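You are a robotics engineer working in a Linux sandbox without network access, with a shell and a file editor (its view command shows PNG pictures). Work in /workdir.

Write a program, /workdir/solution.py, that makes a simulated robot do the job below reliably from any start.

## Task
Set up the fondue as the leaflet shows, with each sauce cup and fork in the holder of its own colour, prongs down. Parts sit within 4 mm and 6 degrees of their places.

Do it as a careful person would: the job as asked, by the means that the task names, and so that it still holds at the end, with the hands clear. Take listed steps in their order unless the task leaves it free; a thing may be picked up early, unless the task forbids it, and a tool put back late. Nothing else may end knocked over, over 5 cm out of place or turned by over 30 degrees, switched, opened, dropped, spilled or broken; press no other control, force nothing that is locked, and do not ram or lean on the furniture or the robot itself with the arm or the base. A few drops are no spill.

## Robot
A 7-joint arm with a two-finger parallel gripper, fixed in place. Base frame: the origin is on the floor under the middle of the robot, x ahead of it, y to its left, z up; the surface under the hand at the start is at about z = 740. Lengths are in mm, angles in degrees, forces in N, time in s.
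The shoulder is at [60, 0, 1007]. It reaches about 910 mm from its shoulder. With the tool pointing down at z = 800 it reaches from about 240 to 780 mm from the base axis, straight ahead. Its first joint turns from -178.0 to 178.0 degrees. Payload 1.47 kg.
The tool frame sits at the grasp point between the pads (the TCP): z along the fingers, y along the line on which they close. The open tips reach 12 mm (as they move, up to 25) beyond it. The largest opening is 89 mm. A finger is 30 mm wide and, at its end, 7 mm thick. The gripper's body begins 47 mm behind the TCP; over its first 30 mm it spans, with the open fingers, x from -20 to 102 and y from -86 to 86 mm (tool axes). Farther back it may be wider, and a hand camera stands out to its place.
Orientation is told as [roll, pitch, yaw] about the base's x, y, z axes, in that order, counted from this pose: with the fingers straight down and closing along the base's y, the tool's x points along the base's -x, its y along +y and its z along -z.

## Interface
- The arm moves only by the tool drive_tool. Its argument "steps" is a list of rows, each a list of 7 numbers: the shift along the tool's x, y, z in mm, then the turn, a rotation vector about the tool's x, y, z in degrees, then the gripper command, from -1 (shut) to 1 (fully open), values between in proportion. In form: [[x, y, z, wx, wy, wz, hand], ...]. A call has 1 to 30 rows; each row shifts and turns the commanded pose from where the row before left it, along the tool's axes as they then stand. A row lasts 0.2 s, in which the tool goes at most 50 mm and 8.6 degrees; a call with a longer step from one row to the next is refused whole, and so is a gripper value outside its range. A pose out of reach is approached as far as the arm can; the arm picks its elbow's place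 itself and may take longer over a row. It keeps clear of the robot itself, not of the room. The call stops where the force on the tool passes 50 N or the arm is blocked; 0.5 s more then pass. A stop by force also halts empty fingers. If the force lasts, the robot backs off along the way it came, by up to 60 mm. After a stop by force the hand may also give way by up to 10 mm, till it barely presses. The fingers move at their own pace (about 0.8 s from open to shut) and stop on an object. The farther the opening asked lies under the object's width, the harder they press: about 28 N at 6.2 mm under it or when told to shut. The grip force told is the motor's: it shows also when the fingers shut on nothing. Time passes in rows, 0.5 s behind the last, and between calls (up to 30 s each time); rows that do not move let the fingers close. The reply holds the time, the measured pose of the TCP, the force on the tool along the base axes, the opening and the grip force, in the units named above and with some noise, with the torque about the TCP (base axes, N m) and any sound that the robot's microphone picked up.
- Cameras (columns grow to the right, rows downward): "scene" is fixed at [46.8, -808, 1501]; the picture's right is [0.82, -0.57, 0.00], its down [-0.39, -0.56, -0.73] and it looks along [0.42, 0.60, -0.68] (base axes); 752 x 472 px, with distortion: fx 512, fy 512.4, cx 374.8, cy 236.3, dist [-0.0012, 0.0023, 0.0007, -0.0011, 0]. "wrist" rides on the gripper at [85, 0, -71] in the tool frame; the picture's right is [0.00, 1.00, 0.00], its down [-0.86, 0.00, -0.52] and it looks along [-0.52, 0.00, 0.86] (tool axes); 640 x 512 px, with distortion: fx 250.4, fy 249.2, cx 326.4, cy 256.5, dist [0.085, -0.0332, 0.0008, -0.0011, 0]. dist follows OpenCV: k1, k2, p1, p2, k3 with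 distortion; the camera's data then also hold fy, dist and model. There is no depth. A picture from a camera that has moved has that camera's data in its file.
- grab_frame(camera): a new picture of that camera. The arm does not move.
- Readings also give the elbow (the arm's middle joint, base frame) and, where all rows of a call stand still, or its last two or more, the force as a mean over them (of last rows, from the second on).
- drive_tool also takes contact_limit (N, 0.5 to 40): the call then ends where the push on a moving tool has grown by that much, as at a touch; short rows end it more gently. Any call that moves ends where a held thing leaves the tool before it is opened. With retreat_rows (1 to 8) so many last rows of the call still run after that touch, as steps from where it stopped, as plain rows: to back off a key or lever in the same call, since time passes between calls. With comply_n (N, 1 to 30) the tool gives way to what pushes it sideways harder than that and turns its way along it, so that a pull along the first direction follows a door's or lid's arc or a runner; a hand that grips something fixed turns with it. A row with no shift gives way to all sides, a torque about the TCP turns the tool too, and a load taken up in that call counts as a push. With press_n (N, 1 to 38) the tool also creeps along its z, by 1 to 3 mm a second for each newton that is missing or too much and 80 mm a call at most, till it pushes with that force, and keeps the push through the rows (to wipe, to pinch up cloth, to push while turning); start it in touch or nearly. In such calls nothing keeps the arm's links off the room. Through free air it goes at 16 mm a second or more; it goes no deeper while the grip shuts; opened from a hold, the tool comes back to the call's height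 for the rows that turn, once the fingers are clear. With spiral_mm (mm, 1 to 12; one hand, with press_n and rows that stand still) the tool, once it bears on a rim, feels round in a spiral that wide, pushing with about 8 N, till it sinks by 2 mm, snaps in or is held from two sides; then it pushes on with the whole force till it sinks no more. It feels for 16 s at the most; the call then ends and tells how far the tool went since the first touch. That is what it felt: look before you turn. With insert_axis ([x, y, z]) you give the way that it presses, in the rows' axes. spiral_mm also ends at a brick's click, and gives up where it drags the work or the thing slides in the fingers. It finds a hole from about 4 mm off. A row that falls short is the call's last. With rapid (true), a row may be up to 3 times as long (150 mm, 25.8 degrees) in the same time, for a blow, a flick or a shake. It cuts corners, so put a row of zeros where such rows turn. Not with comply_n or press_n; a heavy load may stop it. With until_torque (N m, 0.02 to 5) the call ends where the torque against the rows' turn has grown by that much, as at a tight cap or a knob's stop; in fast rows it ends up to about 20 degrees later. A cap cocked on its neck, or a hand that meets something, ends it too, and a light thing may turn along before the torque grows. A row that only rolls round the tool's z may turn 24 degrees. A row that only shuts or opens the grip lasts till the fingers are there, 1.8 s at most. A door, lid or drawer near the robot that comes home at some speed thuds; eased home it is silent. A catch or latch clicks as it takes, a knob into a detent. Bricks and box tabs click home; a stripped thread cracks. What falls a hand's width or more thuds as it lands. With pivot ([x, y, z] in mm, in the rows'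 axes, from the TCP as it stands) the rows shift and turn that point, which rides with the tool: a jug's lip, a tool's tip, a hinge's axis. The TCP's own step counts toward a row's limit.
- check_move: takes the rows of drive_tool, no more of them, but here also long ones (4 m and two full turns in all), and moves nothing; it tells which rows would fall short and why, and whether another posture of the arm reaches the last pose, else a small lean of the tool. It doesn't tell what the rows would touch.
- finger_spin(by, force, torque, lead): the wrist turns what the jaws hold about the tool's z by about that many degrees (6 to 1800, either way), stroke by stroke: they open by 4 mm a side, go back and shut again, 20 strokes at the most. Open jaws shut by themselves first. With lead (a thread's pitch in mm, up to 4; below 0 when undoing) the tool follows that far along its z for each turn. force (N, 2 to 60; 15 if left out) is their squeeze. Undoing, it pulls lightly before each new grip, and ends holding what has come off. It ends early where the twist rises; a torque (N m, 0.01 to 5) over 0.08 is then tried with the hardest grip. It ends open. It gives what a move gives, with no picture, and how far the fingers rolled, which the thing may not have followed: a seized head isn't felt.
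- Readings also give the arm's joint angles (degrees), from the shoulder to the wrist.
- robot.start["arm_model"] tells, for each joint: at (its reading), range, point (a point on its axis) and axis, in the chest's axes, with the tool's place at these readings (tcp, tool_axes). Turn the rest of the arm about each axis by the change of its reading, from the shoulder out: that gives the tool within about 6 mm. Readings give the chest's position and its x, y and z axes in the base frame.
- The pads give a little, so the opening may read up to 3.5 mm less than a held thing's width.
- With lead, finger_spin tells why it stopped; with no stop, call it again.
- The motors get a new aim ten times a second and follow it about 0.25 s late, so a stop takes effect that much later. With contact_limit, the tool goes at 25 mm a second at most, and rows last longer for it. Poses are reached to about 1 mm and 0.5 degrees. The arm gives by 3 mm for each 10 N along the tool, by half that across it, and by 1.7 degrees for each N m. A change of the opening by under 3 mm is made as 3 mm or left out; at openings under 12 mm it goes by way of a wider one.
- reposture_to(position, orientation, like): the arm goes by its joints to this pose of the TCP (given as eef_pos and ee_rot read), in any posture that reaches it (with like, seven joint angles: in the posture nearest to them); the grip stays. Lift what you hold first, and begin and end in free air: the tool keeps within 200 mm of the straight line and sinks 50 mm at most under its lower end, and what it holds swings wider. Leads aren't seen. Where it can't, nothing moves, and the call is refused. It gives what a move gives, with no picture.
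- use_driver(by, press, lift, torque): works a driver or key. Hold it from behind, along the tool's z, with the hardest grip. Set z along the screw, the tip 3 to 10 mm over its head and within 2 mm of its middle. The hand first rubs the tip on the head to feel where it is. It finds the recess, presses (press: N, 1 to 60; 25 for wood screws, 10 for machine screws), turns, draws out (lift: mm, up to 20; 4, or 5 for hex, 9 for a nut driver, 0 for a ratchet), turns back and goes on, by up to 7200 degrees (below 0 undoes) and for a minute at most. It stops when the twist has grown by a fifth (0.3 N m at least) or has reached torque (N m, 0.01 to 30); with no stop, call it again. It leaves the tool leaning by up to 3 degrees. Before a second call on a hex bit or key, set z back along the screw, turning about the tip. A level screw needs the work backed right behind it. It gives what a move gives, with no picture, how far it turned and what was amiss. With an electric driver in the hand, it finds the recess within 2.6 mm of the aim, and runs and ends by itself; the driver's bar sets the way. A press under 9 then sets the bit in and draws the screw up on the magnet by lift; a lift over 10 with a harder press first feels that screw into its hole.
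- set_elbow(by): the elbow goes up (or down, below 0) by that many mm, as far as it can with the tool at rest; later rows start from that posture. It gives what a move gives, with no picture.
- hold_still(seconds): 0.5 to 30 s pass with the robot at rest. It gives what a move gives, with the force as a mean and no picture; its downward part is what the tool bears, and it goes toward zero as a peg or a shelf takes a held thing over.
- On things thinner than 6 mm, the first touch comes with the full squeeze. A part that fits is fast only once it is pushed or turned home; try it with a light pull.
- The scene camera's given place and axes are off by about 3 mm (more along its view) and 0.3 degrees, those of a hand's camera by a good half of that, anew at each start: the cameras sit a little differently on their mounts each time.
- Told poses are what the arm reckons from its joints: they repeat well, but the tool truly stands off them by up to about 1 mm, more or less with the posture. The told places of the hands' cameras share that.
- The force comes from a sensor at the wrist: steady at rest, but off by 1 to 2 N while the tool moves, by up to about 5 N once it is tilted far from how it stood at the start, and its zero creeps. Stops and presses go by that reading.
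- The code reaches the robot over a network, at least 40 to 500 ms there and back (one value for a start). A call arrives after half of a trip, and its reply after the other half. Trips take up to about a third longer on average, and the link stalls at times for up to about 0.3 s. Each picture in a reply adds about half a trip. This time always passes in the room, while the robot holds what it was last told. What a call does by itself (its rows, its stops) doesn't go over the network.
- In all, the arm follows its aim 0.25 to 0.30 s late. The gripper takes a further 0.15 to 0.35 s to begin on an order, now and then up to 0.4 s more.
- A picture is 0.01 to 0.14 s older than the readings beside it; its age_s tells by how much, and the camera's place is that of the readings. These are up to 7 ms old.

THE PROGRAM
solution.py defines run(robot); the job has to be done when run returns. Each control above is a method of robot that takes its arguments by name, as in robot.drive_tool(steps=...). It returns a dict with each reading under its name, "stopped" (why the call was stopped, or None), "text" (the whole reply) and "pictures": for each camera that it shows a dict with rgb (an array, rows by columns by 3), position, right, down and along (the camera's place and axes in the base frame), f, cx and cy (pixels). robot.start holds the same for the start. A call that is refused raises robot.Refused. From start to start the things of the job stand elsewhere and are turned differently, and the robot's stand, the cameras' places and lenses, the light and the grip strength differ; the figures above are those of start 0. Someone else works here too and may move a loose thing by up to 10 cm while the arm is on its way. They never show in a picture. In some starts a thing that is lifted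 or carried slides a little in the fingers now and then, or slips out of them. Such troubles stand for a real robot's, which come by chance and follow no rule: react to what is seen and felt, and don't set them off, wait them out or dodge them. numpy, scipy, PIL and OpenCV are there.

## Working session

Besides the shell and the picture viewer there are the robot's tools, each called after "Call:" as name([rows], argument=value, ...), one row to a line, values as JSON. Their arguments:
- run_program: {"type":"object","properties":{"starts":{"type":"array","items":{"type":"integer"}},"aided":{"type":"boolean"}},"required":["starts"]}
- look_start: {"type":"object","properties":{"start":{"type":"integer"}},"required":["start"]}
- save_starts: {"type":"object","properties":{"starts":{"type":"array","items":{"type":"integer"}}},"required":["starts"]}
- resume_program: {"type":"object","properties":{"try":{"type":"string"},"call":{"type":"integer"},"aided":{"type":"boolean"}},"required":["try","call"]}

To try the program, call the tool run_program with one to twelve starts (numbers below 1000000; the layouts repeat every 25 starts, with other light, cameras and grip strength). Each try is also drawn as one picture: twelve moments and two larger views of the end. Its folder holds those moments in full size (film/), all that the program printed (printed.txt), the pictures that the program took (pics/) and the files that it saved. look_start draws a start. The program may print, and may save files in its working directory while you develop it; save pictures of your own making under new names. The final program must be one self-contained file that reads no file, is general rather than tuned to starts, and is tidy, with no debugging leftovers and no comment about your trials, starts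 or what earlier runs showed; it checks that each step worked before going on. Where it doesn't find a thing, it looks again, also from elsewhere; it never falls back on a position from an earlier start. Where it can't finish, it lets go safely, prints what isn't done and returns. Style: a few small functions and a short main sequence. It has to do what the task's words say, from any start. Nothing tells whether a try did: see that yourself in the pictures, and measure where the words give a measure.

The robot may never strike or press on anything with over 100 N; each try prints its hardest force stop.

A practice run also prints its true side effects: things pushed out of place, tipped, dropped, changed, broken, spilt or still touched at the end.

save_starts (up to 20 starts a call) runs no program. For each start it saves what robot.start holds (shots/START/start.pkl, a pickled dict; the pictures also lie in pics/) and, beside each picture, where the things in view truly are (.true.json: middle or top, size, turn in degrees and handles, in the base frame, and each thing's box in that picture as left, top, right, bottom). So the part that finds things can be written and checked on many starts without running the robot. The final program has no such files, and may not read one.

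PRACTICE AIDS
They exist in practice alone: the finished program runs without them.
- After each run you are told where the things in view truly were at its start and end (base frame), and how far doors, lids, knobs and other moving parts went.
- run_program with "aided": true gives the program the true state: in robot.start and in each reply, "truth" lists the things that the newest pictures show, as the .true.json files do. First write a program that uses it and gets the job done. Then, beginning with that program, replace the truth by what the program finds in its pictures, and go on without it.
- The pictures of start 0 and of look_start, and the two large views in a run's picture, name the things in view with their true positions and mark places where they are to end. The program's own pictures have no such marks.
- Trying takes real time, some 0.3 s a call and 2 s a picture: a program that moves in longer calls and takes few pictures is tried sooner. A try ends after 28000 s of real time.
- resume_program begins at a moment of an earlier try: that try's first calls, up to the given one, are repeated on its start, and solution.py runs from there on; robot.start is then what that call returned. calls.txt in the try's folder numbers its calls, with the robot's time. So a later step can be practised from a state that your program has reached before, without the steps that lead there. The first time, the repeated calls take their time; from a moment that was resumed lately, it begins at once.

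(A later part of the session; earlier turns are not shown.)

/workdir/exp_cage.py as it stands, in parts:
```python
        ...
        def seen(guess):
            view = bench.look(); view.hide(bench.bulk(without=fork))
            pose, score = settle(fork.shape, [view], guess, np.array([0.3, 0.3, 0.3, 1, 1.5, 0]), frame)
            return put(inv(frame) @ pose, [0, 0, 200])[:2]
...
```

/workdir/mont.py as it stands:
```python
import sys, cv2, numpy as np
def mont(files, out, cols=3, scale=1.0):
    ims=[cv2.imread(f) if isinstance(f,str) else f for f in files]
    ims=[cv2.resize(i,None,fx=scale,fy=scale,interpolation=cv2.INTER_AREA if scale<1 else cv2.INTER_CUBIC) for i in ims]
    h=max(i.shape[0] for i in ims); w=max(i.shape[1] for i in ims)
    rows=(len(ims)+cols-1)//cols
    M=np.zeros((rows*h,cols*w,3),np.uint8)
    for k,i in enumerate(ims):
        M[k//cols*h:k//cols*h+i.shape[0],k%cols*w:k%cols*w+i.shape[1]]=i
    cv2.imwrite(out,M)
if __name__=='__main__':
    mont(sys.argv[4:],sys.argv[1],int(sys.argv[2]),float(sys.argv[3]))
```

Call:
run_program(starts=[600,601,602,603,604,605,606,607,608,609], aided=false)

```text
start 600: the program ran to its end; ended at 1175 s after 525 calls; force stops 0; side effects: none; picture: runs/059_start600/film.png
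truly, at the start (base frame, mm): soapstone fondue slab middle [506.0, -44.0, 784.0], turned -91.0 degrees; burner cup middle [651.0, 153.0, 749.0], turned 85.0 degrees; fuel tin middle [689.0, 240.0, 756.0], turned -118.0 degrees; burner crown middle [604.0, 240.0, 748.0], turned 52.0 degrees; iron leg middle [671.0, -278.0, 798.0], turned -91.0 degrees; iron leg middle [671.0, -328.0, 798.0], turned -91.0 degrees; iron leg middle [670.0, -378.0, 798.0], turned -91.0 degrees; pot ring middle [315.0, 415.0, 748.0], turned 12.0 degrees; fondue pot middle [414.0, 222.0, 777.0], turned 9.0 degrees; splash guard middle [633.0, 452.0, 756.0], turned -34.0 degrees; green sauce cup middle [366.0, -238.0, 758.0], turned -87.0 degrees; red sauce cup middle [336.0, -362.0, 758.0], turned 55.0 degrees; blue sauce cup middle [487.0, -566.0, 758.0], turned 166.0 degrees; yellow sauce cup middle [382.0, -539.0, 758.0], turned 25.0 degrees; blue fondue fork middle [447.0, -367.0, 762.0], turned 1.0 degrees; yellow fondue fork middle [489.0, -366.0, 762.0], turned 1.0 degrees
truly, at the end (base frame, mm): soapstone fondue slab middle [506.0, -44.0, 784.0], turned -91.0 degrees; burner cup middle [506.0, -44.0, 767.0], turned 44.0 degrees; burner crown middle [506.0, -44.0, 789.0], turned 15.0 degrees; iron leg middle [473.0, -100.0, 811.0], turned -86.0 degrees; iron leg middle [572.0, -46.0, 810.0], turned -4.0 degrees; pot ring middle [502.0, -35.0, 857.0], turned 29.0 degrees; fondue pot middle [507.0, -44.0, 896.0], turned -87.0 degrees; splash guard middle [507.0, -45.0, 944.0], turned -64.0 degrees; green sauce cup middle [582.0, -125.0, 776.0], turned -47.0 degrees; red sauce cup middle [429.0, 36.0, 776.0], turned 143.0 degrees; yellow sauce cup middle [426.0, -120.0,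 776.0], turned 70.0 degrees; blue fondue fork middle [629.0, -15.0, 868.0], turned -80.0 degrees; yellow fondue fork middle [481.0, -168.0, 868.0], turned 60.0 degrees; red fondue fork middle [487.0, 81.0, 868.0], turned -48.0 degrees; green fondue fork middle [627.0, -80.0, 868.0], turned 75.0 degrees
burner cup: the burner cup is not in the fingers
red sauce cup: the red sauce cup is not in the fingers
red sauce cup: stopped in row 7: the held thing left the tool; the commanded pose is now the measured one
The fondue is set up.

start 601: the program ran to its end; ended at 916 s after 498 calls; force stops 0; side effects: none; picture: runs/059_start601/film.png
truly, at the start (base frame, mm): soapstone fondue slab middle [480.0, 0.0, 784.0], turned -90.0 degrees; burner cup middle [614.0, 195.0, 749.0], turned -97.0 degrees; fuel tin middle [560.0, 380.0, 756.0], turned -1.0 degrees; burner crown middle [623.0, 304.0, 748.0], turned -51.0 degrees; iron leg middle [630.0, -226.0, 798.0], turned -70.0 degrees; iron leg middle [647.0, -273.0, 798.0], turned -70.0 degrees; iron leg middle [664.0, -320.0, 798.0], turned -70.0 degrees; pot ring middle [403.0, 506.0, 748.0], turned 32.0 degrees; fondue pot middle [410.0, 272.0, 777.0], turned -31.0 degrees; splash guard middle [695.0, 471.0, 756.0], turned 136.0 degrees; green sauce cup middle [358.0, -225.0, 758.0], turned -63.0 degrees; red sauce cup middle [643.0, -499.0, 758.0], turned 179.0 degrees; blue sauce cup middle [345.0, -318.0, 758.0], turned -76.0 degrees; yellow sauce cup middle [423.0, -493.0, 758.0], turned -82.0 degrees; blue fondue fork middle [439.0, -315.0, 762.0], turned 3.0 degrees; yellow fondue fork middle [481.0, -312.0, 762.0], turned 3.0 degrees
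truly, at the end (base frame, mm): soapstone fondue slab middle [480.0, 0.0, 784.0], turned -90.0 degrees; burner cup middle [479.0, 0.0, 767.0], turned -121.0 degrees; burner crown middle [479.0, -1.0, 789.0], turned -73.0 degrees; iron leg middle [447.0, 56.0, 811.0], turned -12.0 degrees; iron leg middle [447.0, -56.0, 811.0], turned -48.0 degrees; iron leg middle [544.0, 0.0, 811.0], turned -18.0 degrees; pot ring middle [475.0, 9.0, 858.0], turned 30.0 degrees; fondue pot middle [480.0, 0.0, 897.0], turned 90.0 degrees; splash guard middle [480.0, -1.0, 945.0], turned 109.0 degrees; green sauce cup middle [558.0, -79.0, 776.0], turned -12.0 degrees; red sauce cup middle [401.0, 78.0, 776.0], turned -97.0 degrees; blue sauce cup middle [558.0, 79.0, 776.0], turned -40.0 degrees; yellow sauce cup middle [401.0, -79.0, 776.0], turned -54.0 degrees; blue fondue fork middle [602.0, 33.0, 868.0], turned -76.0 degrees; yellow fondue fork middle [458.0, -125.0, 868.0], turned 76.0 degrees; red fondue fork middle [458.0, 123.0, 868.0], turned -44.0 degrees
The fondue is set up.

start 602: the program ran to its end; ended at 773 s after 389 calls; force stops 0; side effects: none; picture: runs/059_start602/film.png
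truly, at the start (base frame, mm): soapstone fondue slab middle [480.0, 10.0, 784.0], turned -89.0 degrees; burner cup middle [643.0, 215.0, 749.0], turned -58.0 degrees; fuel tin middle [705.0, 332.0, 756.0], turned -156.0 degrees; burner crown middle [547.0, 275.0, 748.0], turned -80.0 degrees; iron leg middle [671.0, -218.0, 798.0], turned -98.0 degrees; iron leg middle [664.0, -268.0, 798.0], turned -98.0 degrees; iron leg middle [657.0, -317.0, 798.0], turned -98.0 degrees; pot ring middle [382.0, 441.0, 748.0], turned 166.0 degrees; fondue pot middle [410.0, 271.0, 777.0], turned 2.0 degrees; splash guard middle [635.0, 467.0, 756.0], turned -32.0 degrees; green sauce cup middle [348.0, -185.0, 758.0], turned -90.0 degrees; red sauce cup middle [334.0, -299.0, 758.0], turned 47.0 degrees; blue sauce cup middle [438.0, -470.0, 758.0], turned 83.0 degrees; yellow sauce cup middle [329.0, -476.0, 758.0], turned -42.0 degrees; blue fondue fork middle [436.0, -294.0, 762.0], turned -2.0 degrees; yellow fondue fork middle [478.0, -295.0, 762.0], turned -2.0 degrees
truly, at the end (base frame, mm): soapstone fondue slab middle [480.0, 10.0, 784.0], turned -89.0 degrees; burner cup middle [480.0, 11.0, 767.0], turned -77.0 degrees; fuel tin middle [480.0, 10.0, 778.0], turned -178.0 degrees; burner crown middle [481.0, 10.0, 789.0], turned -101.0 degrees; iron leg middle [447.0, 66.0, 810.0], turned -1.0 degrees; iron leg middle [448.0, -46.0, 811.0], turned -70.0 degrees; pot ring middle [475.0, 1.0, 858.0], turned 151.0 degrees; fondue pot middle [481.0, 11.0, 896.0], turned 90.0 degrees; splash guard middle [480.0, 10.0, 944.0], turned -70.0 degrees; green sauce cup middle [561.0, -67.0, 776.0], turned -46.0 degrees; red sauce cup middle [400.0, 88.0, 776.0], turned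 102.0 degrees; yellow sauce cup middle [403.0, -69.0, 776.0], turned 2.0 degrees; blue fondue fork middle [601.0, 46.0, 868.0], turned -78.0 degrees; yellow fondue fork middle [459.0, -113.0, 868.0], turned 76.0 degrees; red fondue fork middle [456.0, 134.0, 868.0], turned -28.0 degrees; green fondue fork middle [603.0, -19.0, 868.0], turned 77.0 degrees
The fondue is set up.

start 603: the program ran to its end; ended at 1183 s after 696 calls; force stops 0; side effects: none; picture: runs/059_start603/film.png
truly, at the start (base frame, mm): soapstone fondue slab middle [480.0, 0.0, 784.0], turned -90.0 degrees; burner cup middle [634.0, 196.0, 749.0], turned -88.0 degrees; fuel tin middle [681.0, 305.0, 756.0], turned 71.0 degrees; burner crown middle [513.0, 262.0, 748.0], turned -100.0 degrees; iron leg middle [647.0, -208.0, 798.0], turned -104.0 degrees; iron leg middle [635.0, -257.0, 798.0], turned -104.0 degrees; iron leg middle [623.0, -305.0, 798.0], turned -104.0 degrees; pot ring middle [327.0, 444.0, 748.0], turned 161.0 degrees; fondue pot middle [372.0, 265.0, 777.0], turned 0.0 degrees; splash guard middle [556.0, 384.0, 756.0], turned 79.0 degrees; green sauce cup middle [323.0, -195.0, 758.0], turned -93.0 degrees; red sauce cup middle [325.0, -402.0, 758.0], turned -62.0 degrees; blue sauce cup middle [419.0, -485.0, 758.0], turned 86.0 degrees; yellow sauce cup middle [319.0, -501.0, 758.0], turned -116.0 degrees; blue fondue fork middle [421.0, -284.0, 762.0], turned -6.0 degrees; yellow fondue fork middle [463.0, -289.0, 762.0], turned -6.0 degrees
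truly, at the end (base frame, mm): soapstone fondue slab middle [480.0, 0.0, 784.0], turned -90.0 degrees; burner cup middle [480.0, 0.0, 767.0], turned -104.0 degrees; burner crown middle [479.0, 0.0, 789.0], turned -129.0 degrees; iron leg middle [545.0, 0.0, 810.0], turned -14.0 degrees; iron leg middle [447.0, 56.0, 810.0], turned -19.0 degrees; iron leg middle [448.0, -56.0, 810.0], turned -70.0 degrees; pot ring middle [475.0, -9.0, 857.0], turned 150.0 degrees; fondue pot middle [480.0, 2.0, 896.0], turned -90.0 degrees; splash guard middle [480.0, 2.0, 944.0], turned 31.0 degrees; green sauce cup middle [558.0, -78.0, 776.0], turned -45.0 degrees; red sauce cup middle [401.0, 79.0, 776.0], turned 7.0 degrees; blue sauce cup middle [558.0, 79.0, 776.0], turned 112.0 degrees; yellow sauce cup middle [401.0, -78.0, 776.0], turned -79.0 degrees; blue fondue fork middle [601.0, 32.0, 868.0], turned -77.0 degrees; yellow fondue fork middle [456.0, -124.0, 868.0], turned 75.0 degrees; red fondue fork middle [458.0, 124.0, 868.0], turned -60.0 degrees
The fondue is set up.

start 604: the program ran to its end; ended at 846 s after 403 calls; force stops 0; side effects: none; picture: runs/059_start604/film.png
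truly, at the start (base frame, mm): soapstone fondue slab middle [370.0, 379.0, 784.0], turned -46.0 degrees; burner cup middle [300.0, 660.0, 749.0], turned -41.0 degrees; fuel tin middle [33.0, 576.0, 756.0], turned -90.0 degrees; burner crown middle [413.0, 726.0, 748.0], turned 145.0 degrees; iron leg middle [662.0, 347.0, 798.0], turned -52.0 degrees; iron leg middle [692.0, 307.0, 798.0], turned -52.0 degrees; iron leg middle [723.0, 268.0, 798.0], turned -52.0 degrees; pot ring middle [-52.0, 675.0, 748.0], turned 27.0 degrees; fondue pot middle [134.0, 498.0, 777.0], turned 45.0 degrees; splash guard middle [143.0, 716.0, 756.0], turned 130.0 degrees; green sauce cup middle [415.0, 147.0, 758.0], turned -39.0 degrees; red sauce cup middle [465.0, 62.0, 758.0], turned -46.0 degrees; blue sauce cup middle [735.0, 42.0, 758.0], turned 19.0 degrees; yellow sauce cup middle [541.0, 12.0, 758.0], turned -3.0 degrees; blue fondue fork middle [557.0, 133.0, 762.0], turned 34.0 degrees; yellow fondue fork middle [592.0, 157.0, 762.0], turned 34.0 degrees
truly, at the end (base frame, mm): soapstone fondue slab middle [370.0, 379.0, 784.0], turned -46.0 degrees; burner cup middle [369.0, 380.0, 767.0], turned -64.0 degrees; burner crown middle [369.0, 379.0, 789.0], turned 175.0 degrees; iron leg middle [308.0, 397.0, 811.0], turned 32.0 degrees; iron leg middle [386.0, 316.0, 810.0], turned -27.0 degrees; pot ring middle [360.0, 382.0, 858.0], turned 74.0 degrees; fondue pot middle [371.0, 380.0, 896.0], turned 134.0 degrees; splash guard middle [371.0, 380.0, 944.0], turned 97.0 degrees; green sauce cup middle [481.0, 378.0, 776.0], turned -1.0 degrees; red sauce cup middle [258.0, 381.0, 776.0], turned -6.0 degrees; blue sauce cup middle [371.0, 491.0, 776.0], turned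 46.0 degrees; yellow sauce cup middle [368.0, 269.0, 776.0], turned 41.0 degrees; blue fondue fork middle [435.0, 488.0, 868.0], turned -20.0 degrees; yellow fondue fork middle [441.0, 274.0, 868.0], turned 103.0 degrees; red fondue fork middle [267.0, 454.0, 868.0], turned 11.0 degrees; green fondue fork middle [479.0, 441.0, 868.0], turned 119.0 degrees
The fondue is set up.

start 605: the program ran to its end; ended at 992 s after 553 calls; force stops 0; side effects: none; picture: runs/059_start605/film.png
truly, at the start (base frame, mm): soapstone fondue slab middle [525.0, -89.0, 784.0], turned -93.0 degrees; burner cup middle [684.0, 121.0, 749.0], turned 110.0 degrees; fuel tin middle [680.0, 228.0, 756.0], turned -33.0 degrees; burner crown middle [532.0, 135.0, 748.0], turned 152.0 degrees; iron leg middle [644.0, -293.0, 798.0], turned -80.0 degrees; iron leg middle [653.0, -342.0, 798.0], turned -80.0 degrees; iron leg middle [662.0, -391.0, 798.0], turned -80.0 degrees; pot ring middle [409.0, 372.0, 748.0], turned 146.0 degrees; fondue pot middle [375.0, 173.0, 777.0], turned 0.0 degrees; splash guard middle [700.0, 397.0, 756.0], turned 11.0 degrees; green sauce cup middle [328.0, -269.0, 758.0], turned -95.0 degrees; red sauce cup middle [359.0, -380.0, 758.0], turned -101.0 degrees; blue sauce cup middle [349.0, -461.0, 758.0], turned -76.0 degrees; yellow sauce cup middle [389.0, -572.0, 758.0], turned 80.0 degrees; blue fondue fork middle [425.0, -415.0, 762.0], turned 2.0 degrees; yellow fondue fork middle [467.0, -414.0, 762.0], turned 2.0 degrees
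truly, at the end (base frame, mm): soapstone fondue slab middle [525.0, -89.0, 784.0], turned -93.0 degrees; burner cup middle [525.0, -89.0, 767.0], turned 91.0 degrees; burner crown middle [526.0, -88.0, 789.0], turned 98.0 degrees; iron leg middle [495.0, -31.0, 810.0], turned -23.0 degrees; iron leg middle [489.0, -144.0, 811.0], turned -67.0 degrees; pot ring middle [519.0, -98.0, 858.0], turned 147.0 degrees; fondue pot middle [526.0, -89.0, 896.0], turned -94.0 degrees; splash guard middle [526.0, -89.0, 944.0], turned -19.0 degrees; green sauce cup middle [600.0, -171.0, 776.0], turned -46.0 degrees; red sauce cup middle [450.0, -7.0, 776.0], turned -94.0 degrees; blue sauce cup middle [608.0, -14.0, 776.0], turned -27.0 degrees; yellow sauce cup middle [443.0, -164.0, 776.0], turned 150.0 degrees; blue fondue fork middle [649.0, -62.0, 868.0], turned -77.0 degrees; yellow fondue fork middle [498.0, -213.0, 868.0], turned 70.0 degrees; red fondue fork middle [508.0, 36.0, 868.0], turned -47.0 degrees; green fondue fork middle [645.0, -128.0, 868.0], turned 77.0 degrees
The fondue is set up.

start 606: the program ran to its end; ended at 1178 s after 591 calls; force stops 0; side effects: none; picture: runs/059_start606/film.png
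truly, at the start (base frame, mm): soapstone fondue slab middle [500.0, -96.0, 784.0], turned -93.0 degrees; burner cup middle [615.0, 120.0, 749.0], turned -89.0 degrees; fuel tin middle [736.0, 140.0, 756.0], turned 105.0 degrees; burner crown middle [532.0, 110.0, 748.0], turned -79.0 degrees; iron leg middle [640.0, -318.0, 798.0], turned -89.0 degrees; iron leg middle [641.0, -368.0, 798.0], turned -89.0 degrees; iron leg middle [642.0, -418.0, 798.0], turned -89.0 degrees; pot ring middle [397.0, 361.0, 748.0], turned 51.0 degrees; fondue pot middle [390.0, 160.0, 777.0], turned -1.0 degrees; splash guard middle [727.0, 321.0, 756.0], turned -124.0 degrees; green sauce cup middle [342.0, -473.0, 758.0], turned -163.0 degrees; red sauce cup middle [330.0, -388.0, 758.0], turned -105.0 degrees; blue sauce cup middle [483.0, -596.0, 758.0], turned -120.0 degrees; yellow sauce cup middle [367.0, -643.0, 758.0], turned -83.0 degrees; blue fondue fork middle [429.0, -430.0, 762.0], turned 14.0 degrees; yellow fondue fork middle [470.0, -420.0, 762.0], turned 14.0 degrees
truly, at the end (base frame, mm): soapstone fondue slab middle [500.0, -96.0, 784.0], turned -93.0 degrees; burner cup middle [500.0, -96.0, 767.0], turned -106.0 degrees; burner crown middle [499.0, -96.0, 789.0], turned -101.0 degrees; iron leg middle [470.0, -38.0, 810.0], turned -21.0 degrees; iron leg middle [465.0, -150.0, 811.0], turned -76.0 degrees; pot ring middle [494.0, -87.0, 858.0], turned 28.0 degrees; fondue pot middle [499.0, -96.0, 897.0], turned -93.0 degrees; splash guard middle [500.0, -96.0, 945.0], turned -160.0 degrees; green sauce cup middle [575.0, -179.0, 776.0], turned -137.0 degrees; red sauce cup middle [425.0, -15.0, 776.0], turned -59.0 degrees; yellow sauce cup middle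 [417.0, -171.0, 776.0], turned -45.0 degrees; blue fondue fork middle [622.0, -69.0, 868.0], turned -82.0 degrees; yellow fondue fork middle [472.0, -220.0, 868.0], turned 167.0 degrees; red fondue fork middle [483.0, 27.0, 868.0], turned -43.0 degrees; green fondue fork middle [619.0, -135.0, 868.0], turned 74.0 degrees; leaflet middle [797.0, -138.0, 873.0], turned -94.0 degrees
green sauce cup: stopped in row 8: the held thing left the tool; the commanded pose is now the measured one
yellow fondue fork: the yellow fondue fork is not in the fingers
The fondue is set up.

start 607: the program ran to its end; ended at 1085 s after 551 calls; force stops 0; side effects: none; picture: runs/059_start607/film.png
truly, at the start (base frame, mm): soapstone fondue slab middle [484.0, -137.0, 784.0], turned -95.0 degrees; burner cup middle [569.0, 196.0, 749.0], turned 97.0 degrees; fuel tin middle [561.0, 68.0, 756.0], turned -24.0 degrees; burner crown middle [677.0, 231.0, 748.0], turned 75.0 degrees; iron leg middle [677.0, -350.0, 798.0], turned -99.0 degrees; iron leg middle [669.0, -399.0, 798.0], turned -99.0 degrees; iron leg middle [661.0, -448.0, 798.0], turned -99.0 degrees; pot ring middle [380.0, 349.0, 748.0], turned 127.0 degrees; fondue pot middle [395.0, 119.0, 777.0], turned -9.0 degrees; splash guard middle [682.0, 364.0, 756.0], turned -103.0 degrees; green sauce cup middle [367.0, -345.0, 758.0], turned -74.0 degrees; red sauce cup middle [357.0, -425.0, 758.0], turned -92.0 degrees; blue sauce cup middle [351.0, -514.0, 758.0], turned -179.0 degrees; yellow sauce cup middle [374.0, -655.0, 758.0], turned 88.0 degrees; blue fondue fork middle [435.0, -465.0, 762.0], turned 0.0 degrees; yellow fondue fork middle [477.0, -465.0, 762.0], turned 0.0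 degrees
truly, at the end (base frame, mm): soapstone fondue slab middle [484.0, -137.0, 784.0], turned -95.0 degrees; burner cup middle [484.0, -136.0, 767.0], turned 77.0 degrees; burner crown middle [483.0, -137.0, 789.0], turned 37.0 degrees; iron leg middle [448.0, -189.0, 811.0], turned -93.0 degrees; iron leg middle [550.0, -142.0, 811.0], turned -43.0 degrees; iron leg middle [458.0, -77.0, 811.0], turned -76.0 degrees; pot ring middle [480.0, -145.0, 858.0], turned 145.0 degrees; fondue pot middle [485.0, -136.0, 897.0], turned -96.0 degrees; splash guard middle [485.0, -136.0, 945.0], turned -159.0 degrees; green sauce cup middle [555.0, -221.0, 776.0], turned -20.0 degrees; red sauce cup middle [412.0, -51.0, 776.0], turned 32.0 degrees; yellow sauce cup middle [399.0, -208.0, 776.0], turned 112.0 degrees; blue fondue fork middle [608.0, -114.0, 868.0], turned -81.0 degrees; yellow fondue fork middle [453.0, -256.0, 868.0], turned 65.0 degrees; red fondue fork middle [472.0, -11.0, 868.0], turned -31.0 degrees; green fondue fork middle [602.0, -179.0, 868.0], turned 74.0 degrees
The fondue is set up.

start 608: the program ran to its end; ended at 963 s after 527 calls; force stops 0; side effects: none; picture: runs/059_start608/film.png
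truly, at the start (base frame, mm): soapstone fondue slab middle [478.0, -88.0, 784.0], turned -86.0 degrees; burner cup middle [679.0, 134.0, 749.0], turned -70.0 degrees; fuel tin middle [562.0, 163.0, 756.0], turned 117.0 degrees; burner crown middle [819.0, 163.0, 748.0], turned 167.0 degrees; iron leg middle [645.0, -323.0, 798.0], turned -97.0 degrees; iron leg middle [639.0, -373.0, 798.0], turned -97.0 degrees; iron leg middle [633.0, -422.0, 798.0], turned -97.0 degrees; pot ring middle [374.0, 329.0, 748.0], turned 34.0 degrees; fondue pot middle [401.0, 155.0, 777.0], turned -1.0 degrees; splash guard middle [580.0, 341.0, 756.0], turned -76.0 degrees; green sauce cup middle [348.0, -285.0, 758.0], turned -90.0 degrees; red sauce cup middle [319.0, -418.0, 758.0], turned -125.0 degrees; blue sauce cup middle [468.0, -594.0, 758.0], turned 61.0 degrees; yellow sauce cup middle [334.0, -581.0, 758.0], turned 21.0 degrees; blue fondue fork middle [426.0, -371.0, 762.0], turned -10.0 degrees; yellow fondue fork middle [467.0, -378.0, 762.0], turned -10.0 degrees
truly, at the end (base frame, mm): soapstone fondue slab middle [478.0, -88.0, 784.0], turned -86.0 degrees; burner cup middle [477.0, -88.0, 767.0], turned -74.0 degrees; burner crown middle [476.0, -86.0, 789.0], turned 150.0 degrees; iron leg middle [449.0, -147.0, 811.0], turned -85.0 degrees; iron leg middle [441.0, -34.0, 811.0], turned -25.0 degrees; iron leg middle [542.0, -83.0, 811.0], turned -50.0 degrees; pot ring middle [488.0, -87.0, 858.0], turned -86.0 degrees; fondue pot middle [477.0, -88.0, 897.0], turned -86.0 degrees; splash guard middle [477.0, -87.0, 945.0], turned -135.0 degrees; green sauce cup middle [560.0, -161.0, 776.0], turned -45.0 degrees; red sauce cup middle [395.0, -14.0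, 776.0], turned -70.0 degrees; yellow sauce cup middle [403.0, -170.0, 776.0], turned 52.0 degrees; blue fondue fork middle [598.0, -47.0, 868.0], turned -73.0 degrees; yellow fondue fork middle [463.0, -213.0, 868.0], turned 71.0 degrees; red fondue fork middle [449.0, 35.0, 868.0], turned -41.0 degrees; green fondue fork middle [601.0, -110.0, 868.0], turned 63.0 degrees
green sauce cup: stopped in row 7: the held thing left the tool; the commanded pose is now the measured one
splash guard: the splash guard is not in the fingers
splash guard: the splash guard is not in the fingers
The fondue is set up.

start 609: the program ran to its end; ended at 993 s after 462 calls; force stops 0; side effects: none; picture: runs/059_start609/film.png
truly, at the start (base frame, mm): soapstone fondue slab middle [480.0, 0.0, 784.0], turned -90.0 degrees; burner cup middle [597.0, 206.0, 749.0], turned -77.0 degrees; fuel tin middle [699.0, 337.0, 756.0], turned -95.0 degrees; burner crown middle [576.0, 300.0, 748.0], turned 78.0 degrees; iron leg middle [662.0, -239.0, 798.0], turned -108.0 degrees; iron leg middle [646.0, -286.0, 798.0], turned -108.0 degrees; iron leg middle [631.0, -334.0, 798.0], turned -108.0 degrees; pot ring middle [401.0, 477.0, 748.0], turned -21.0 degrees; fondue pot middle [375.0, 256.0, 777.0], turned 3.0 degrees; splash guard middle [578.0, 429.0, 756.0], turned -103.0 degrees; green sauce cup middle [349.0, -222.0, 758.0], turned -98.0 degrees; red sauce cup middle [342.0, -321.0, 758.0], turned 155.0 degrees; blue sauce cup middle [443.0, -478.0, 758.0], turned -53.0 degrees; yellow sauce cup middle [326.0, -462.0, 758.0], turned -43.0 degrees; blue fondue fork middle [419.0, -304.0, 762.0], turned -5.0 degrees; yellow fondue fork middle [461.0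, -307.0, 762.0], turned -5.0 degrees
truly, at the end (base frame, mm): soapstone fondue slab middle [480.0, 0.0, 784.0], turned -90.0 degrees; burner cup middle [479.0, 1.0, 767.0], turned -147.0 degrees; burner crown middle [480.0, 1.0, 789.0], turned 40.0 degrees; iron leg middle [447.0, 55.0, 811.0], turned -18.0 degrees; iron leg middle [447.0, -57.0, 811.0], turned -79.0 degrees; pot ring middle [490.0, -1.0, 858.0], turned -90.0 degrees; fondue pot middle [480.0, -1.0, 897.0], turned -91.0 degrees; splash guard middle [480.0, -1.0, 945.0], turned -135.0 degrees; green sauce cup middle [558.0, -77.0, 776.0], turned -53.0 degrees; red sauce cup middle [401.0, 79.0, 776.0], turned -141.0 degrees; yellow sauce cup middle [402.0, -78.0, 776.0], turned -4.0 degrees; blue fondue fork middle [603.0, 33.0, 868.0], turned -79.0 degrees; yellow fondue fork middle [457.0, -122.0, 868.0], turned 74.0 degrees; red fondue fork middle [459.0, 124.0, 868.0], turned -46.0 degrees; green fondue fork middle [600.0, -32.0, 868.0], turned 77.0 degrees
burner cup: stopped in row 9: the held thing left the tool; the commanded pose is now the measured one
The fondue is set up.
```

```bash
cd /workdir && ls runs | tail -12 && ls runs/059_start600 runs/059_start600/film && cat runs/059_start600/printed.txt && grep -rl "truly" runs/059_start600 | head; cat ends.py; cmp solution.py runs/059_start600/solution.py && echo same-file
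```

```text
058_start536
058_start538
059_start600
059_start601
059_start602
059_start603
059_start604
059_start605
059_start606
059_start607
059_start608
059_start609
runs/059_start600:
calls.txt
film
film.png
pics
printed.txt
solution.py

runs/059_start600/film:
00_0s.png
01_40s.png
02_93s.png
03_147s.png
04_211s.png
05_268s.png
06_375s.png
07_469s.png
08_652s.png
09_906s.png
10_1007s.png
11_1175s.png
burner cup: the burner cup is not in the fingers
red sauce cup: the red sauce cup is not in the fingers
red sauce cup: stopped in row 7: the held thing left the tool; the commanded pose is now the measured one
The fondue is set up.
runs/059_start600/solution.py
import sys,re,numpy as np
for d in sys.argv[1:]:
    try: A=open(d+'/log.txt').read().split('\n')
    except: continue
    L=[l for l in A if l.startswith("END ")]
    S=[re.search(r'moved \[(.*?)\].*err \[(.*?)\]',l) for l in A if l.startswith('  refit slab')]; S=[m for m in S if m]
    f=lambda s:np.array(list(map(float,s.split())))
    es=f(S[-1][2])-f(S[-1][1]) if S and not any(l.startswith('ENDTRUE') for l in A) else np.zeros(3)
    es[2]=0
    o=[]
    for l in L:
        m=re.match(r'END (.*?) \[(.*)\] tilt (\S+) yaw (\S+)',l)
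        if not m: continue
        v=f(m[2])+es; n=m[1]; e=np.linalg.norm(v)
        if any(k in n for k in('ring','fondue pot','guard','fork')) or e>2.5: o.append(f'{n[:3]}{n.split()[-1][:4]} {e:.1f}/{m[3]}'+(f'{v}'.replace('  ',' ') if '-v' in sys.argv else ''))
    if o and len(L)>16: print(d[5:],' '.join(o)[:300])
same-file
```

View /workdir/runs/059_start608/film.png

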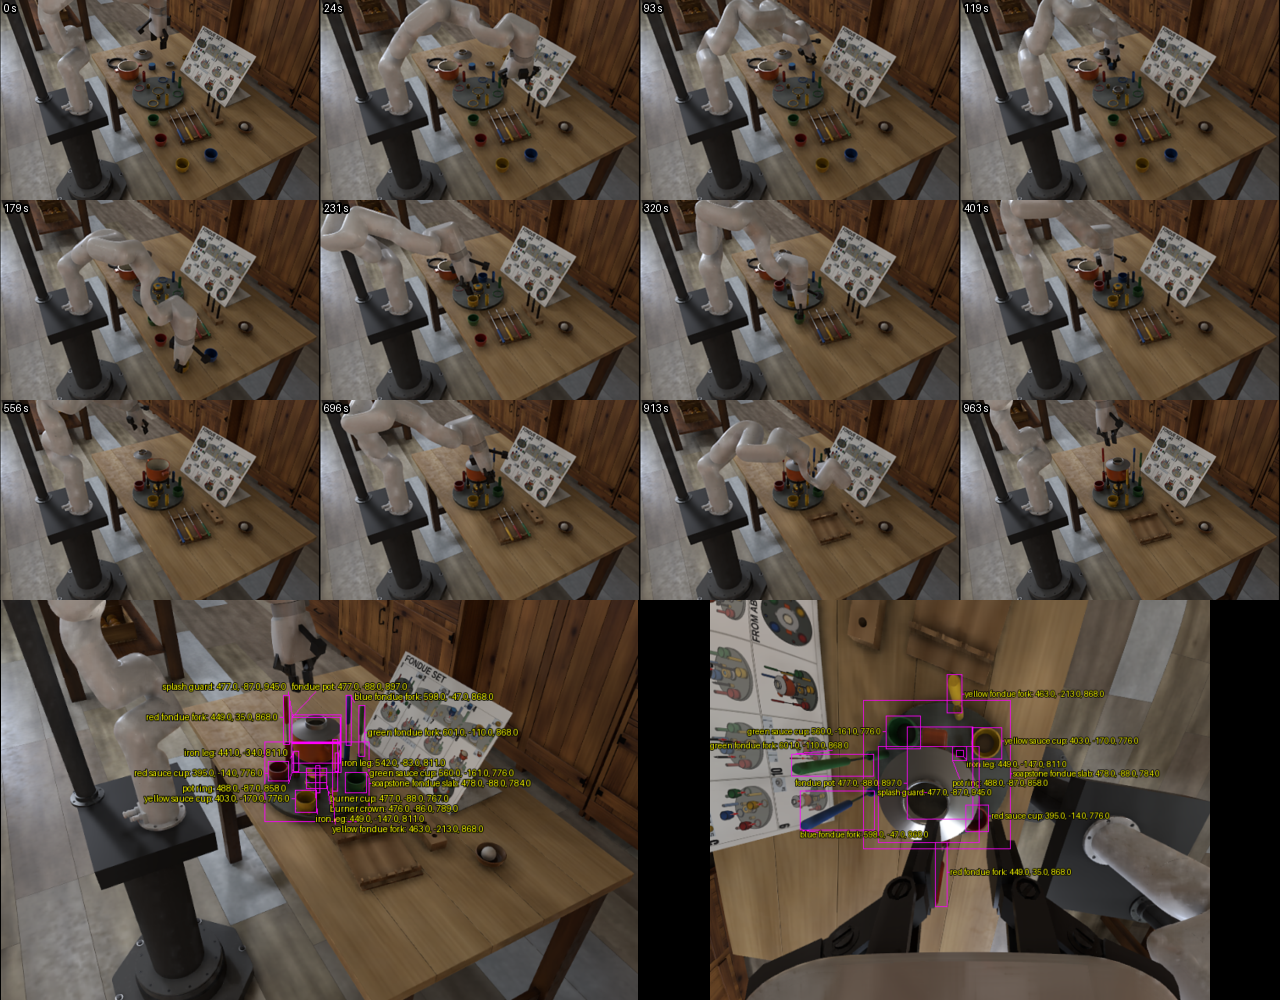

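```bash
cd /workdir && cat > endcheck.py <<'EOF'
"""Lines: start | slab x y yaw | name x y z [yaw]; ...   (true places as the tool reports them)"""
import sys, numpy as np
P=lambda r,a: r*np.array([np.cos(np.radians(a)),np.sin(np.radians(a))])
SEAT=dict(bur=(0,0,767),tin=(0,0,778),cro=(0,0,789),pot=(0,0,897),gua=(0,0,945),rin=(0,0,858),
 cb=(111,45,776),cr=(111,135,776),cg=(111,-45,776),cy=(111,-135,776),fb=(126,15,868),fg=(126,-15,868),fr=(126,100,868),fy=(126,-100,868))
for line in sys.stdin:
    if not line.strip(): continue
    s,slab,rest=line.split('|'); x,y,yaw=map(float,slab.split()); c=np.array([x,y]); u=yaw+90; out=[]; seen=[]
    for item in rest.split(';'):
        n,*v=item.split(); v=np.array(v,float); seen.append(n)
        if n=='leg': e=min(np.linalg.norm(np.r_[v[:2]-c-P(65,u+a),v[2]-810.5]) for a in (0,120,240))
        else:
            r,a,z=SEAT[n]; p=v[:2]-(P(10.5,v[3]+90) if n=='rin' else 0); e=np.linalg.norm(np.r_[p-c-P(r,u+a),v[2]-z])
        if n=='pot': spin=(v[3]-yaw+90)%180-90
        out.append((round(float(e),1),n))
    print(s,'worst',sorted(out,reverse=True)[:3],'pot turn',spin,'not listed:',[k for k in SEAT if k not in seen]+['leg']*(3-seen.count('leg')))
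EOF
python3 endcheck.py <<'EOF'
600|506 -44 -91|bur 506 -44 767;cro 506 -44 789;leg 473 -100 811;leg 572 -46 810;rin 502 -35 857 29;pot 507 -44 896 -87;gua 507 -45 944;cg 582 -125 776;cr 429 36 776;cy 426 -120 776;fb 629 -15 868;fy 481 -168 868;fr 487 81 868;fg 627 -80 868
601|480 0 -90|bur 479 0 767;cro 479 -1 789;leg 447 56 811;leg 447 -56 811;leg 544 0 811;rin 475 9 858 30;pot 480 0 897 90;gua 480 -1 945;cg 558 -79 776;cr 401 78 776;cb 558 79 776;cy 401 -79 776;fb 602 33 868;fy 458 -125 868;fr 458 123 868
602|480 10 -89|bur 480 11 767;tin 480 10 778;cro 481 10 789;leg 447 66 810;leg 448 -46 811;rin 475 1 858 151;pot 481 11 896 90;gua 480 10 944;cg 561 -67 776;cr 400 88 776;cy 403 -69 776;fb 601 46 868;fy 459 -113 868;fr 456 134 868;fg 603 -19 868
603|480 0 -90|bur 480 0 767;cro 479 0 789;leg 545 0 810;leg 447 56 810;leg 448 -56 810;rin 475 -9 857 150;pot 480 2 896 -90;gua 480 2 944;cg 558 -78 776;cr 401 79 776;cb 558 79 776;cy 401 -78 776;fb 601 32 868;fy 456 -124 868;fr 458 124 868
604|370 379 -46|bur 369 380 767;cro 369 379 789;leg 308 397 811;leg 386 316 810;rin 360 382 858 74;pot 371 380 896 134;gua 371 380 944;cg 481 378 776;cr 258 381 776;cb 371 491 776;cy 368 269 776;fb 435 488 868;fy 441 274 868;fr 267 454 868;fg 479 441 868
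605|525 -89 -93|bur 525 -89 767;cro 526 -88 789;leg 495 -31 810;leg 489 -144 811;rin 519 -98 858 147;pot 526 -89 896 -94;gua 526 -89 944;cg 600 -171 776;cr 450 -7 776;cb 608 -14 776;cy 443 -164 776;fb 649 -62 868;fy 498 -213 868;fr 508 36 868;fg 645 -128 868
606|500 -96 -93|bur 500 -96 767;cro 499 -96 789;leg 470 -38 810;leg 465 -150 811;rin 494 -87 858 28;pot 499 -96 897 -93;gua 500 -96 945;cg 575 -179 776;cr 425 -15 776;cy 417 -171 776;fb 622 -69 868;fy 472 -220 868;fr 483 27 868;fg 619 -135 868
607|484 -137 -95|bur 484 -136 767;cro 483 -137 789;leg 448 -189 811;leg 550 -142 811;leg 458 -77 811;rin 480 -145 858 145;pot 485 -136 897 -96;gua 485 -136 945;cg 555 -221 776;cr 412 -51 776;cy 399 -208 776;fb 608 -114 868;fy 453 -256 868;fr 472 -11 868;fg 602 -179 868
608|478 -88 -86|bur 477 -88 767;cro 476 -86 789;leg 449 -147 811;leg 441 -34 811;leg 542 -83 811;rin 488 -87 858 -86;pot 477 -88 897 -86;gua 477 -87 945;cg 560 -161 776;cr 395 -14 776;cy 403 -170 776;fb 598 -47 868;fy 463 -213 868;fr 449 35 868;fg 601 -110 868
609|480 0 -90|bur 479 1 767;cro 480 1 789;leg 447 55 811;leg 447 -57 811;rin 490 -1 858 -90;pot 480 -1 897 -91;gua 480 -1 945;cg 558 -77 776;cr 401 79 776;cy 402 -78 776;fb 603 33 868;fy 457 -122 868;fr 459 124 868;fg 600 -32 868
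EOF
cat pics.py; ls runs/059_start600/pics | tail -8
```

```text
600 worst [(1.7, 'gua'), (1.7, 'fb'), (1.6, 'cg')] pot turn 4.0 not listed: ['tin', 'cb', 'leg']
601 worst [(1.4, 'cro'), (1.1, 'leg'), (1.1, 'fr')] pot turn 0.0 not listed: ['tin', 'fg']
602 worst [(1.9, 'fy'), (1.7, 'pot'), (1.7, 'fg')] pot turn -1.0 not listed: ['cb', 'leg']
603 worst [(2.2, 'pot'), (2.2, 'gua'), (2.1, 'fy')] pot turn 0.0 not listed: ['tin', 'fg']
604 worst [(1.7, 'pot'), (1.7, 'gua'), (1.5, 'fg')] pot turn 0.0 not listed: ['tin', 'leg']
605 worst [(1.8, 'fy'), (1.6, 'fr'), (1.4, 'pot')] pot turn -1.0 not listed: ['tin', 'leg']
606 worst [(2.6, 'fr'), (1.7, 'cr'), (1.5, 'fb')] pot turn 0.0 not listed: ['tin', 'cb', 'leg']
607 worst [(3.1, 'fy'), (2.1, 'rin'), (1.9, 'leg')] pot turn -1.0 not listed: ['tin', 'cb']
608 worst [(2.8, 'cy'), (2.8, 'cro'), (2.2, 'fg')] pot turn 0.0 not listed: ['tin', 'cb']
609 worst [(2.4, 'fy'), (1.8, 'fg'), (1.6, 'cg')] pot turn -1.0 not listed: ['tin', 'cb', 'leg']
import sys,glob
from mont import mont
# pics.py RUNDIR cols scale look numbers...
fs=sorted(glob.glob(f'runs/{sys.argv[1]}/pics/*_wrist.png'),key=lambda f:int(f.split('/')[-1].split('_')[0]))
mont([fs[int(n)] for n in sys.argv[4:]],'v/a.png',int(sys.argv[2]),float(sys.argv[3]))
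567_wrist.json
567_wrist.png
571_wrist.json
571_wrist.png
573_wrist.json
573_wrist.png
576_wrist.json
576_wrist.png
```

```bash
cd /workdir && cat > lastpics.py <<'EOF'
import sys,glob,cv2,numpy as np
tiles=[]
for d in sys.argv[2:]:
    fs=sorted(glob.glob(f'{d}/pics/*_wrist.png'),key=lambda f:int(f.split('/')[-1].split('_')[0]))
    for k in map(int,sys.argv[1].split(',')):
        im=cv2.imread(fs[k])[20:420,120:520]; im=np.clip(im*(95/np.median(im)),0,255).astype(np.uint8)
        cv2.putText(im,d[-3:],(5,22),0,0.8,(255,255,255),2); tiles.append(im)
while len(tiles)%5: tiles.append(0*tiles[0])
cv2.imwrite('v/a.png',np.vstack([np.hstack(tiles[i:i+5]) for i in range(0,len(tiles),5)]))
EOF
python3 lastpics.py -3 runs/059_start60?
```

```text
(no output)
```

View /workdir/v/a.png

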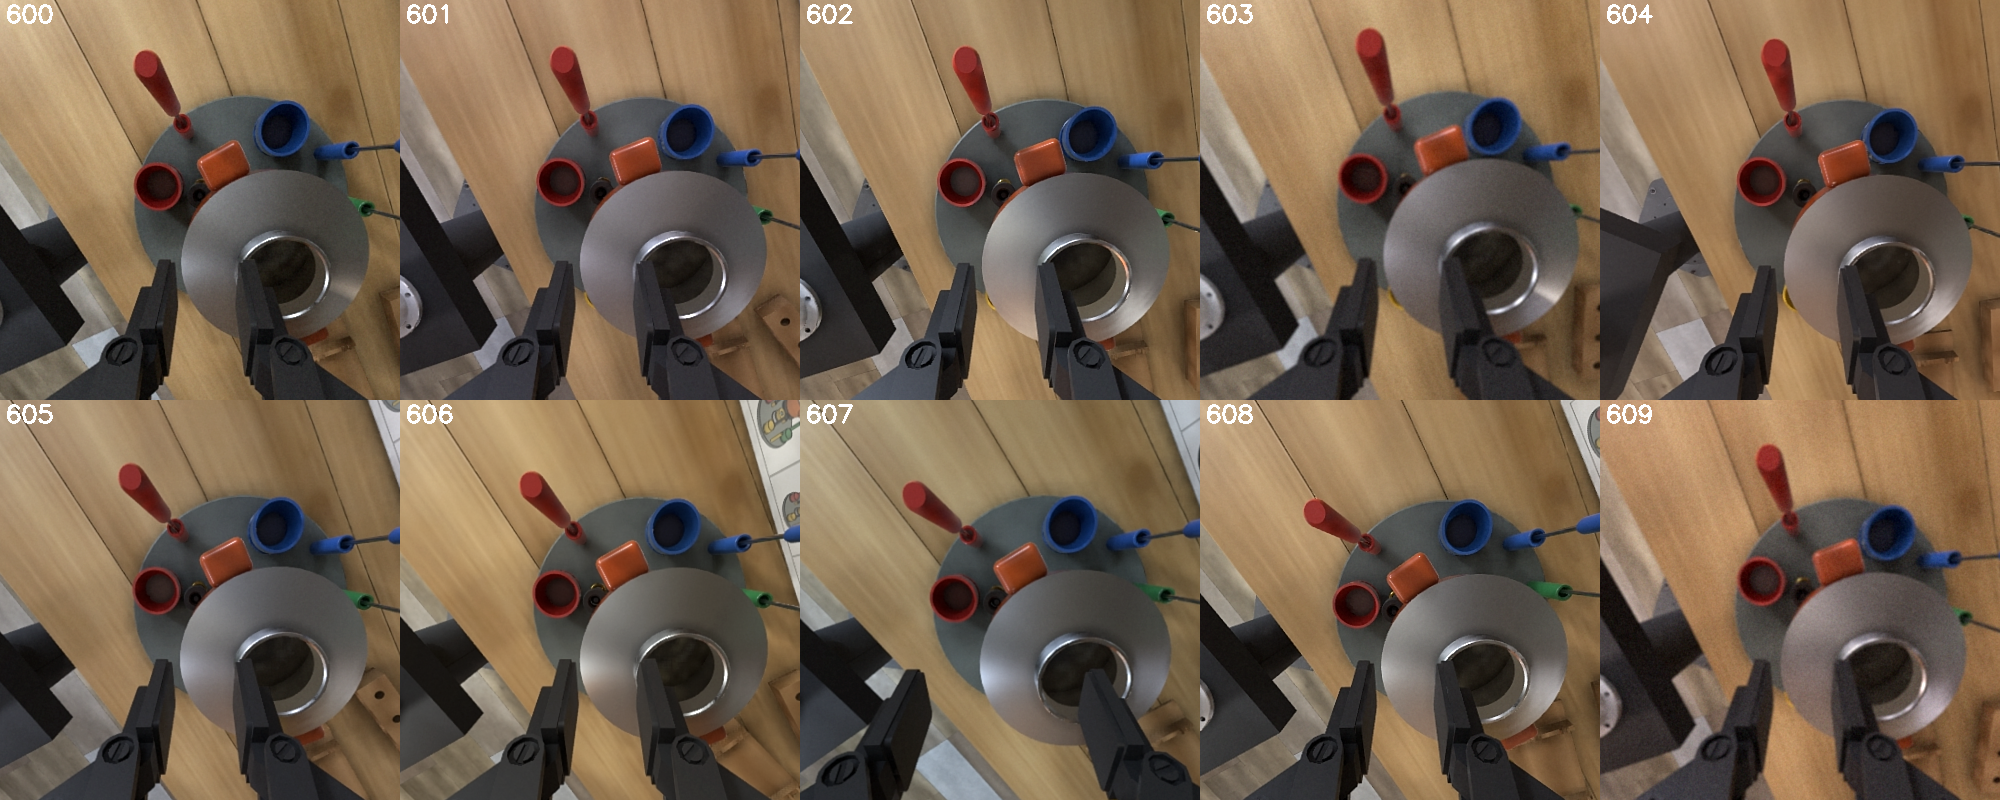

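```bash
cd /workdir && python3 - <<'EOF'
import cv2,numpy as np
cv2.imwrite('v/b.png',cv2.resize(np.vstack([cv2.imread(f'runs/059_start{s}/film.png')[600:,100:1230] for s in (601,603)]),None,fx=1.5,fy=1.5,interpolation=cv2.INTER_CUBIC))
EOF
```

```text
(no output)
```

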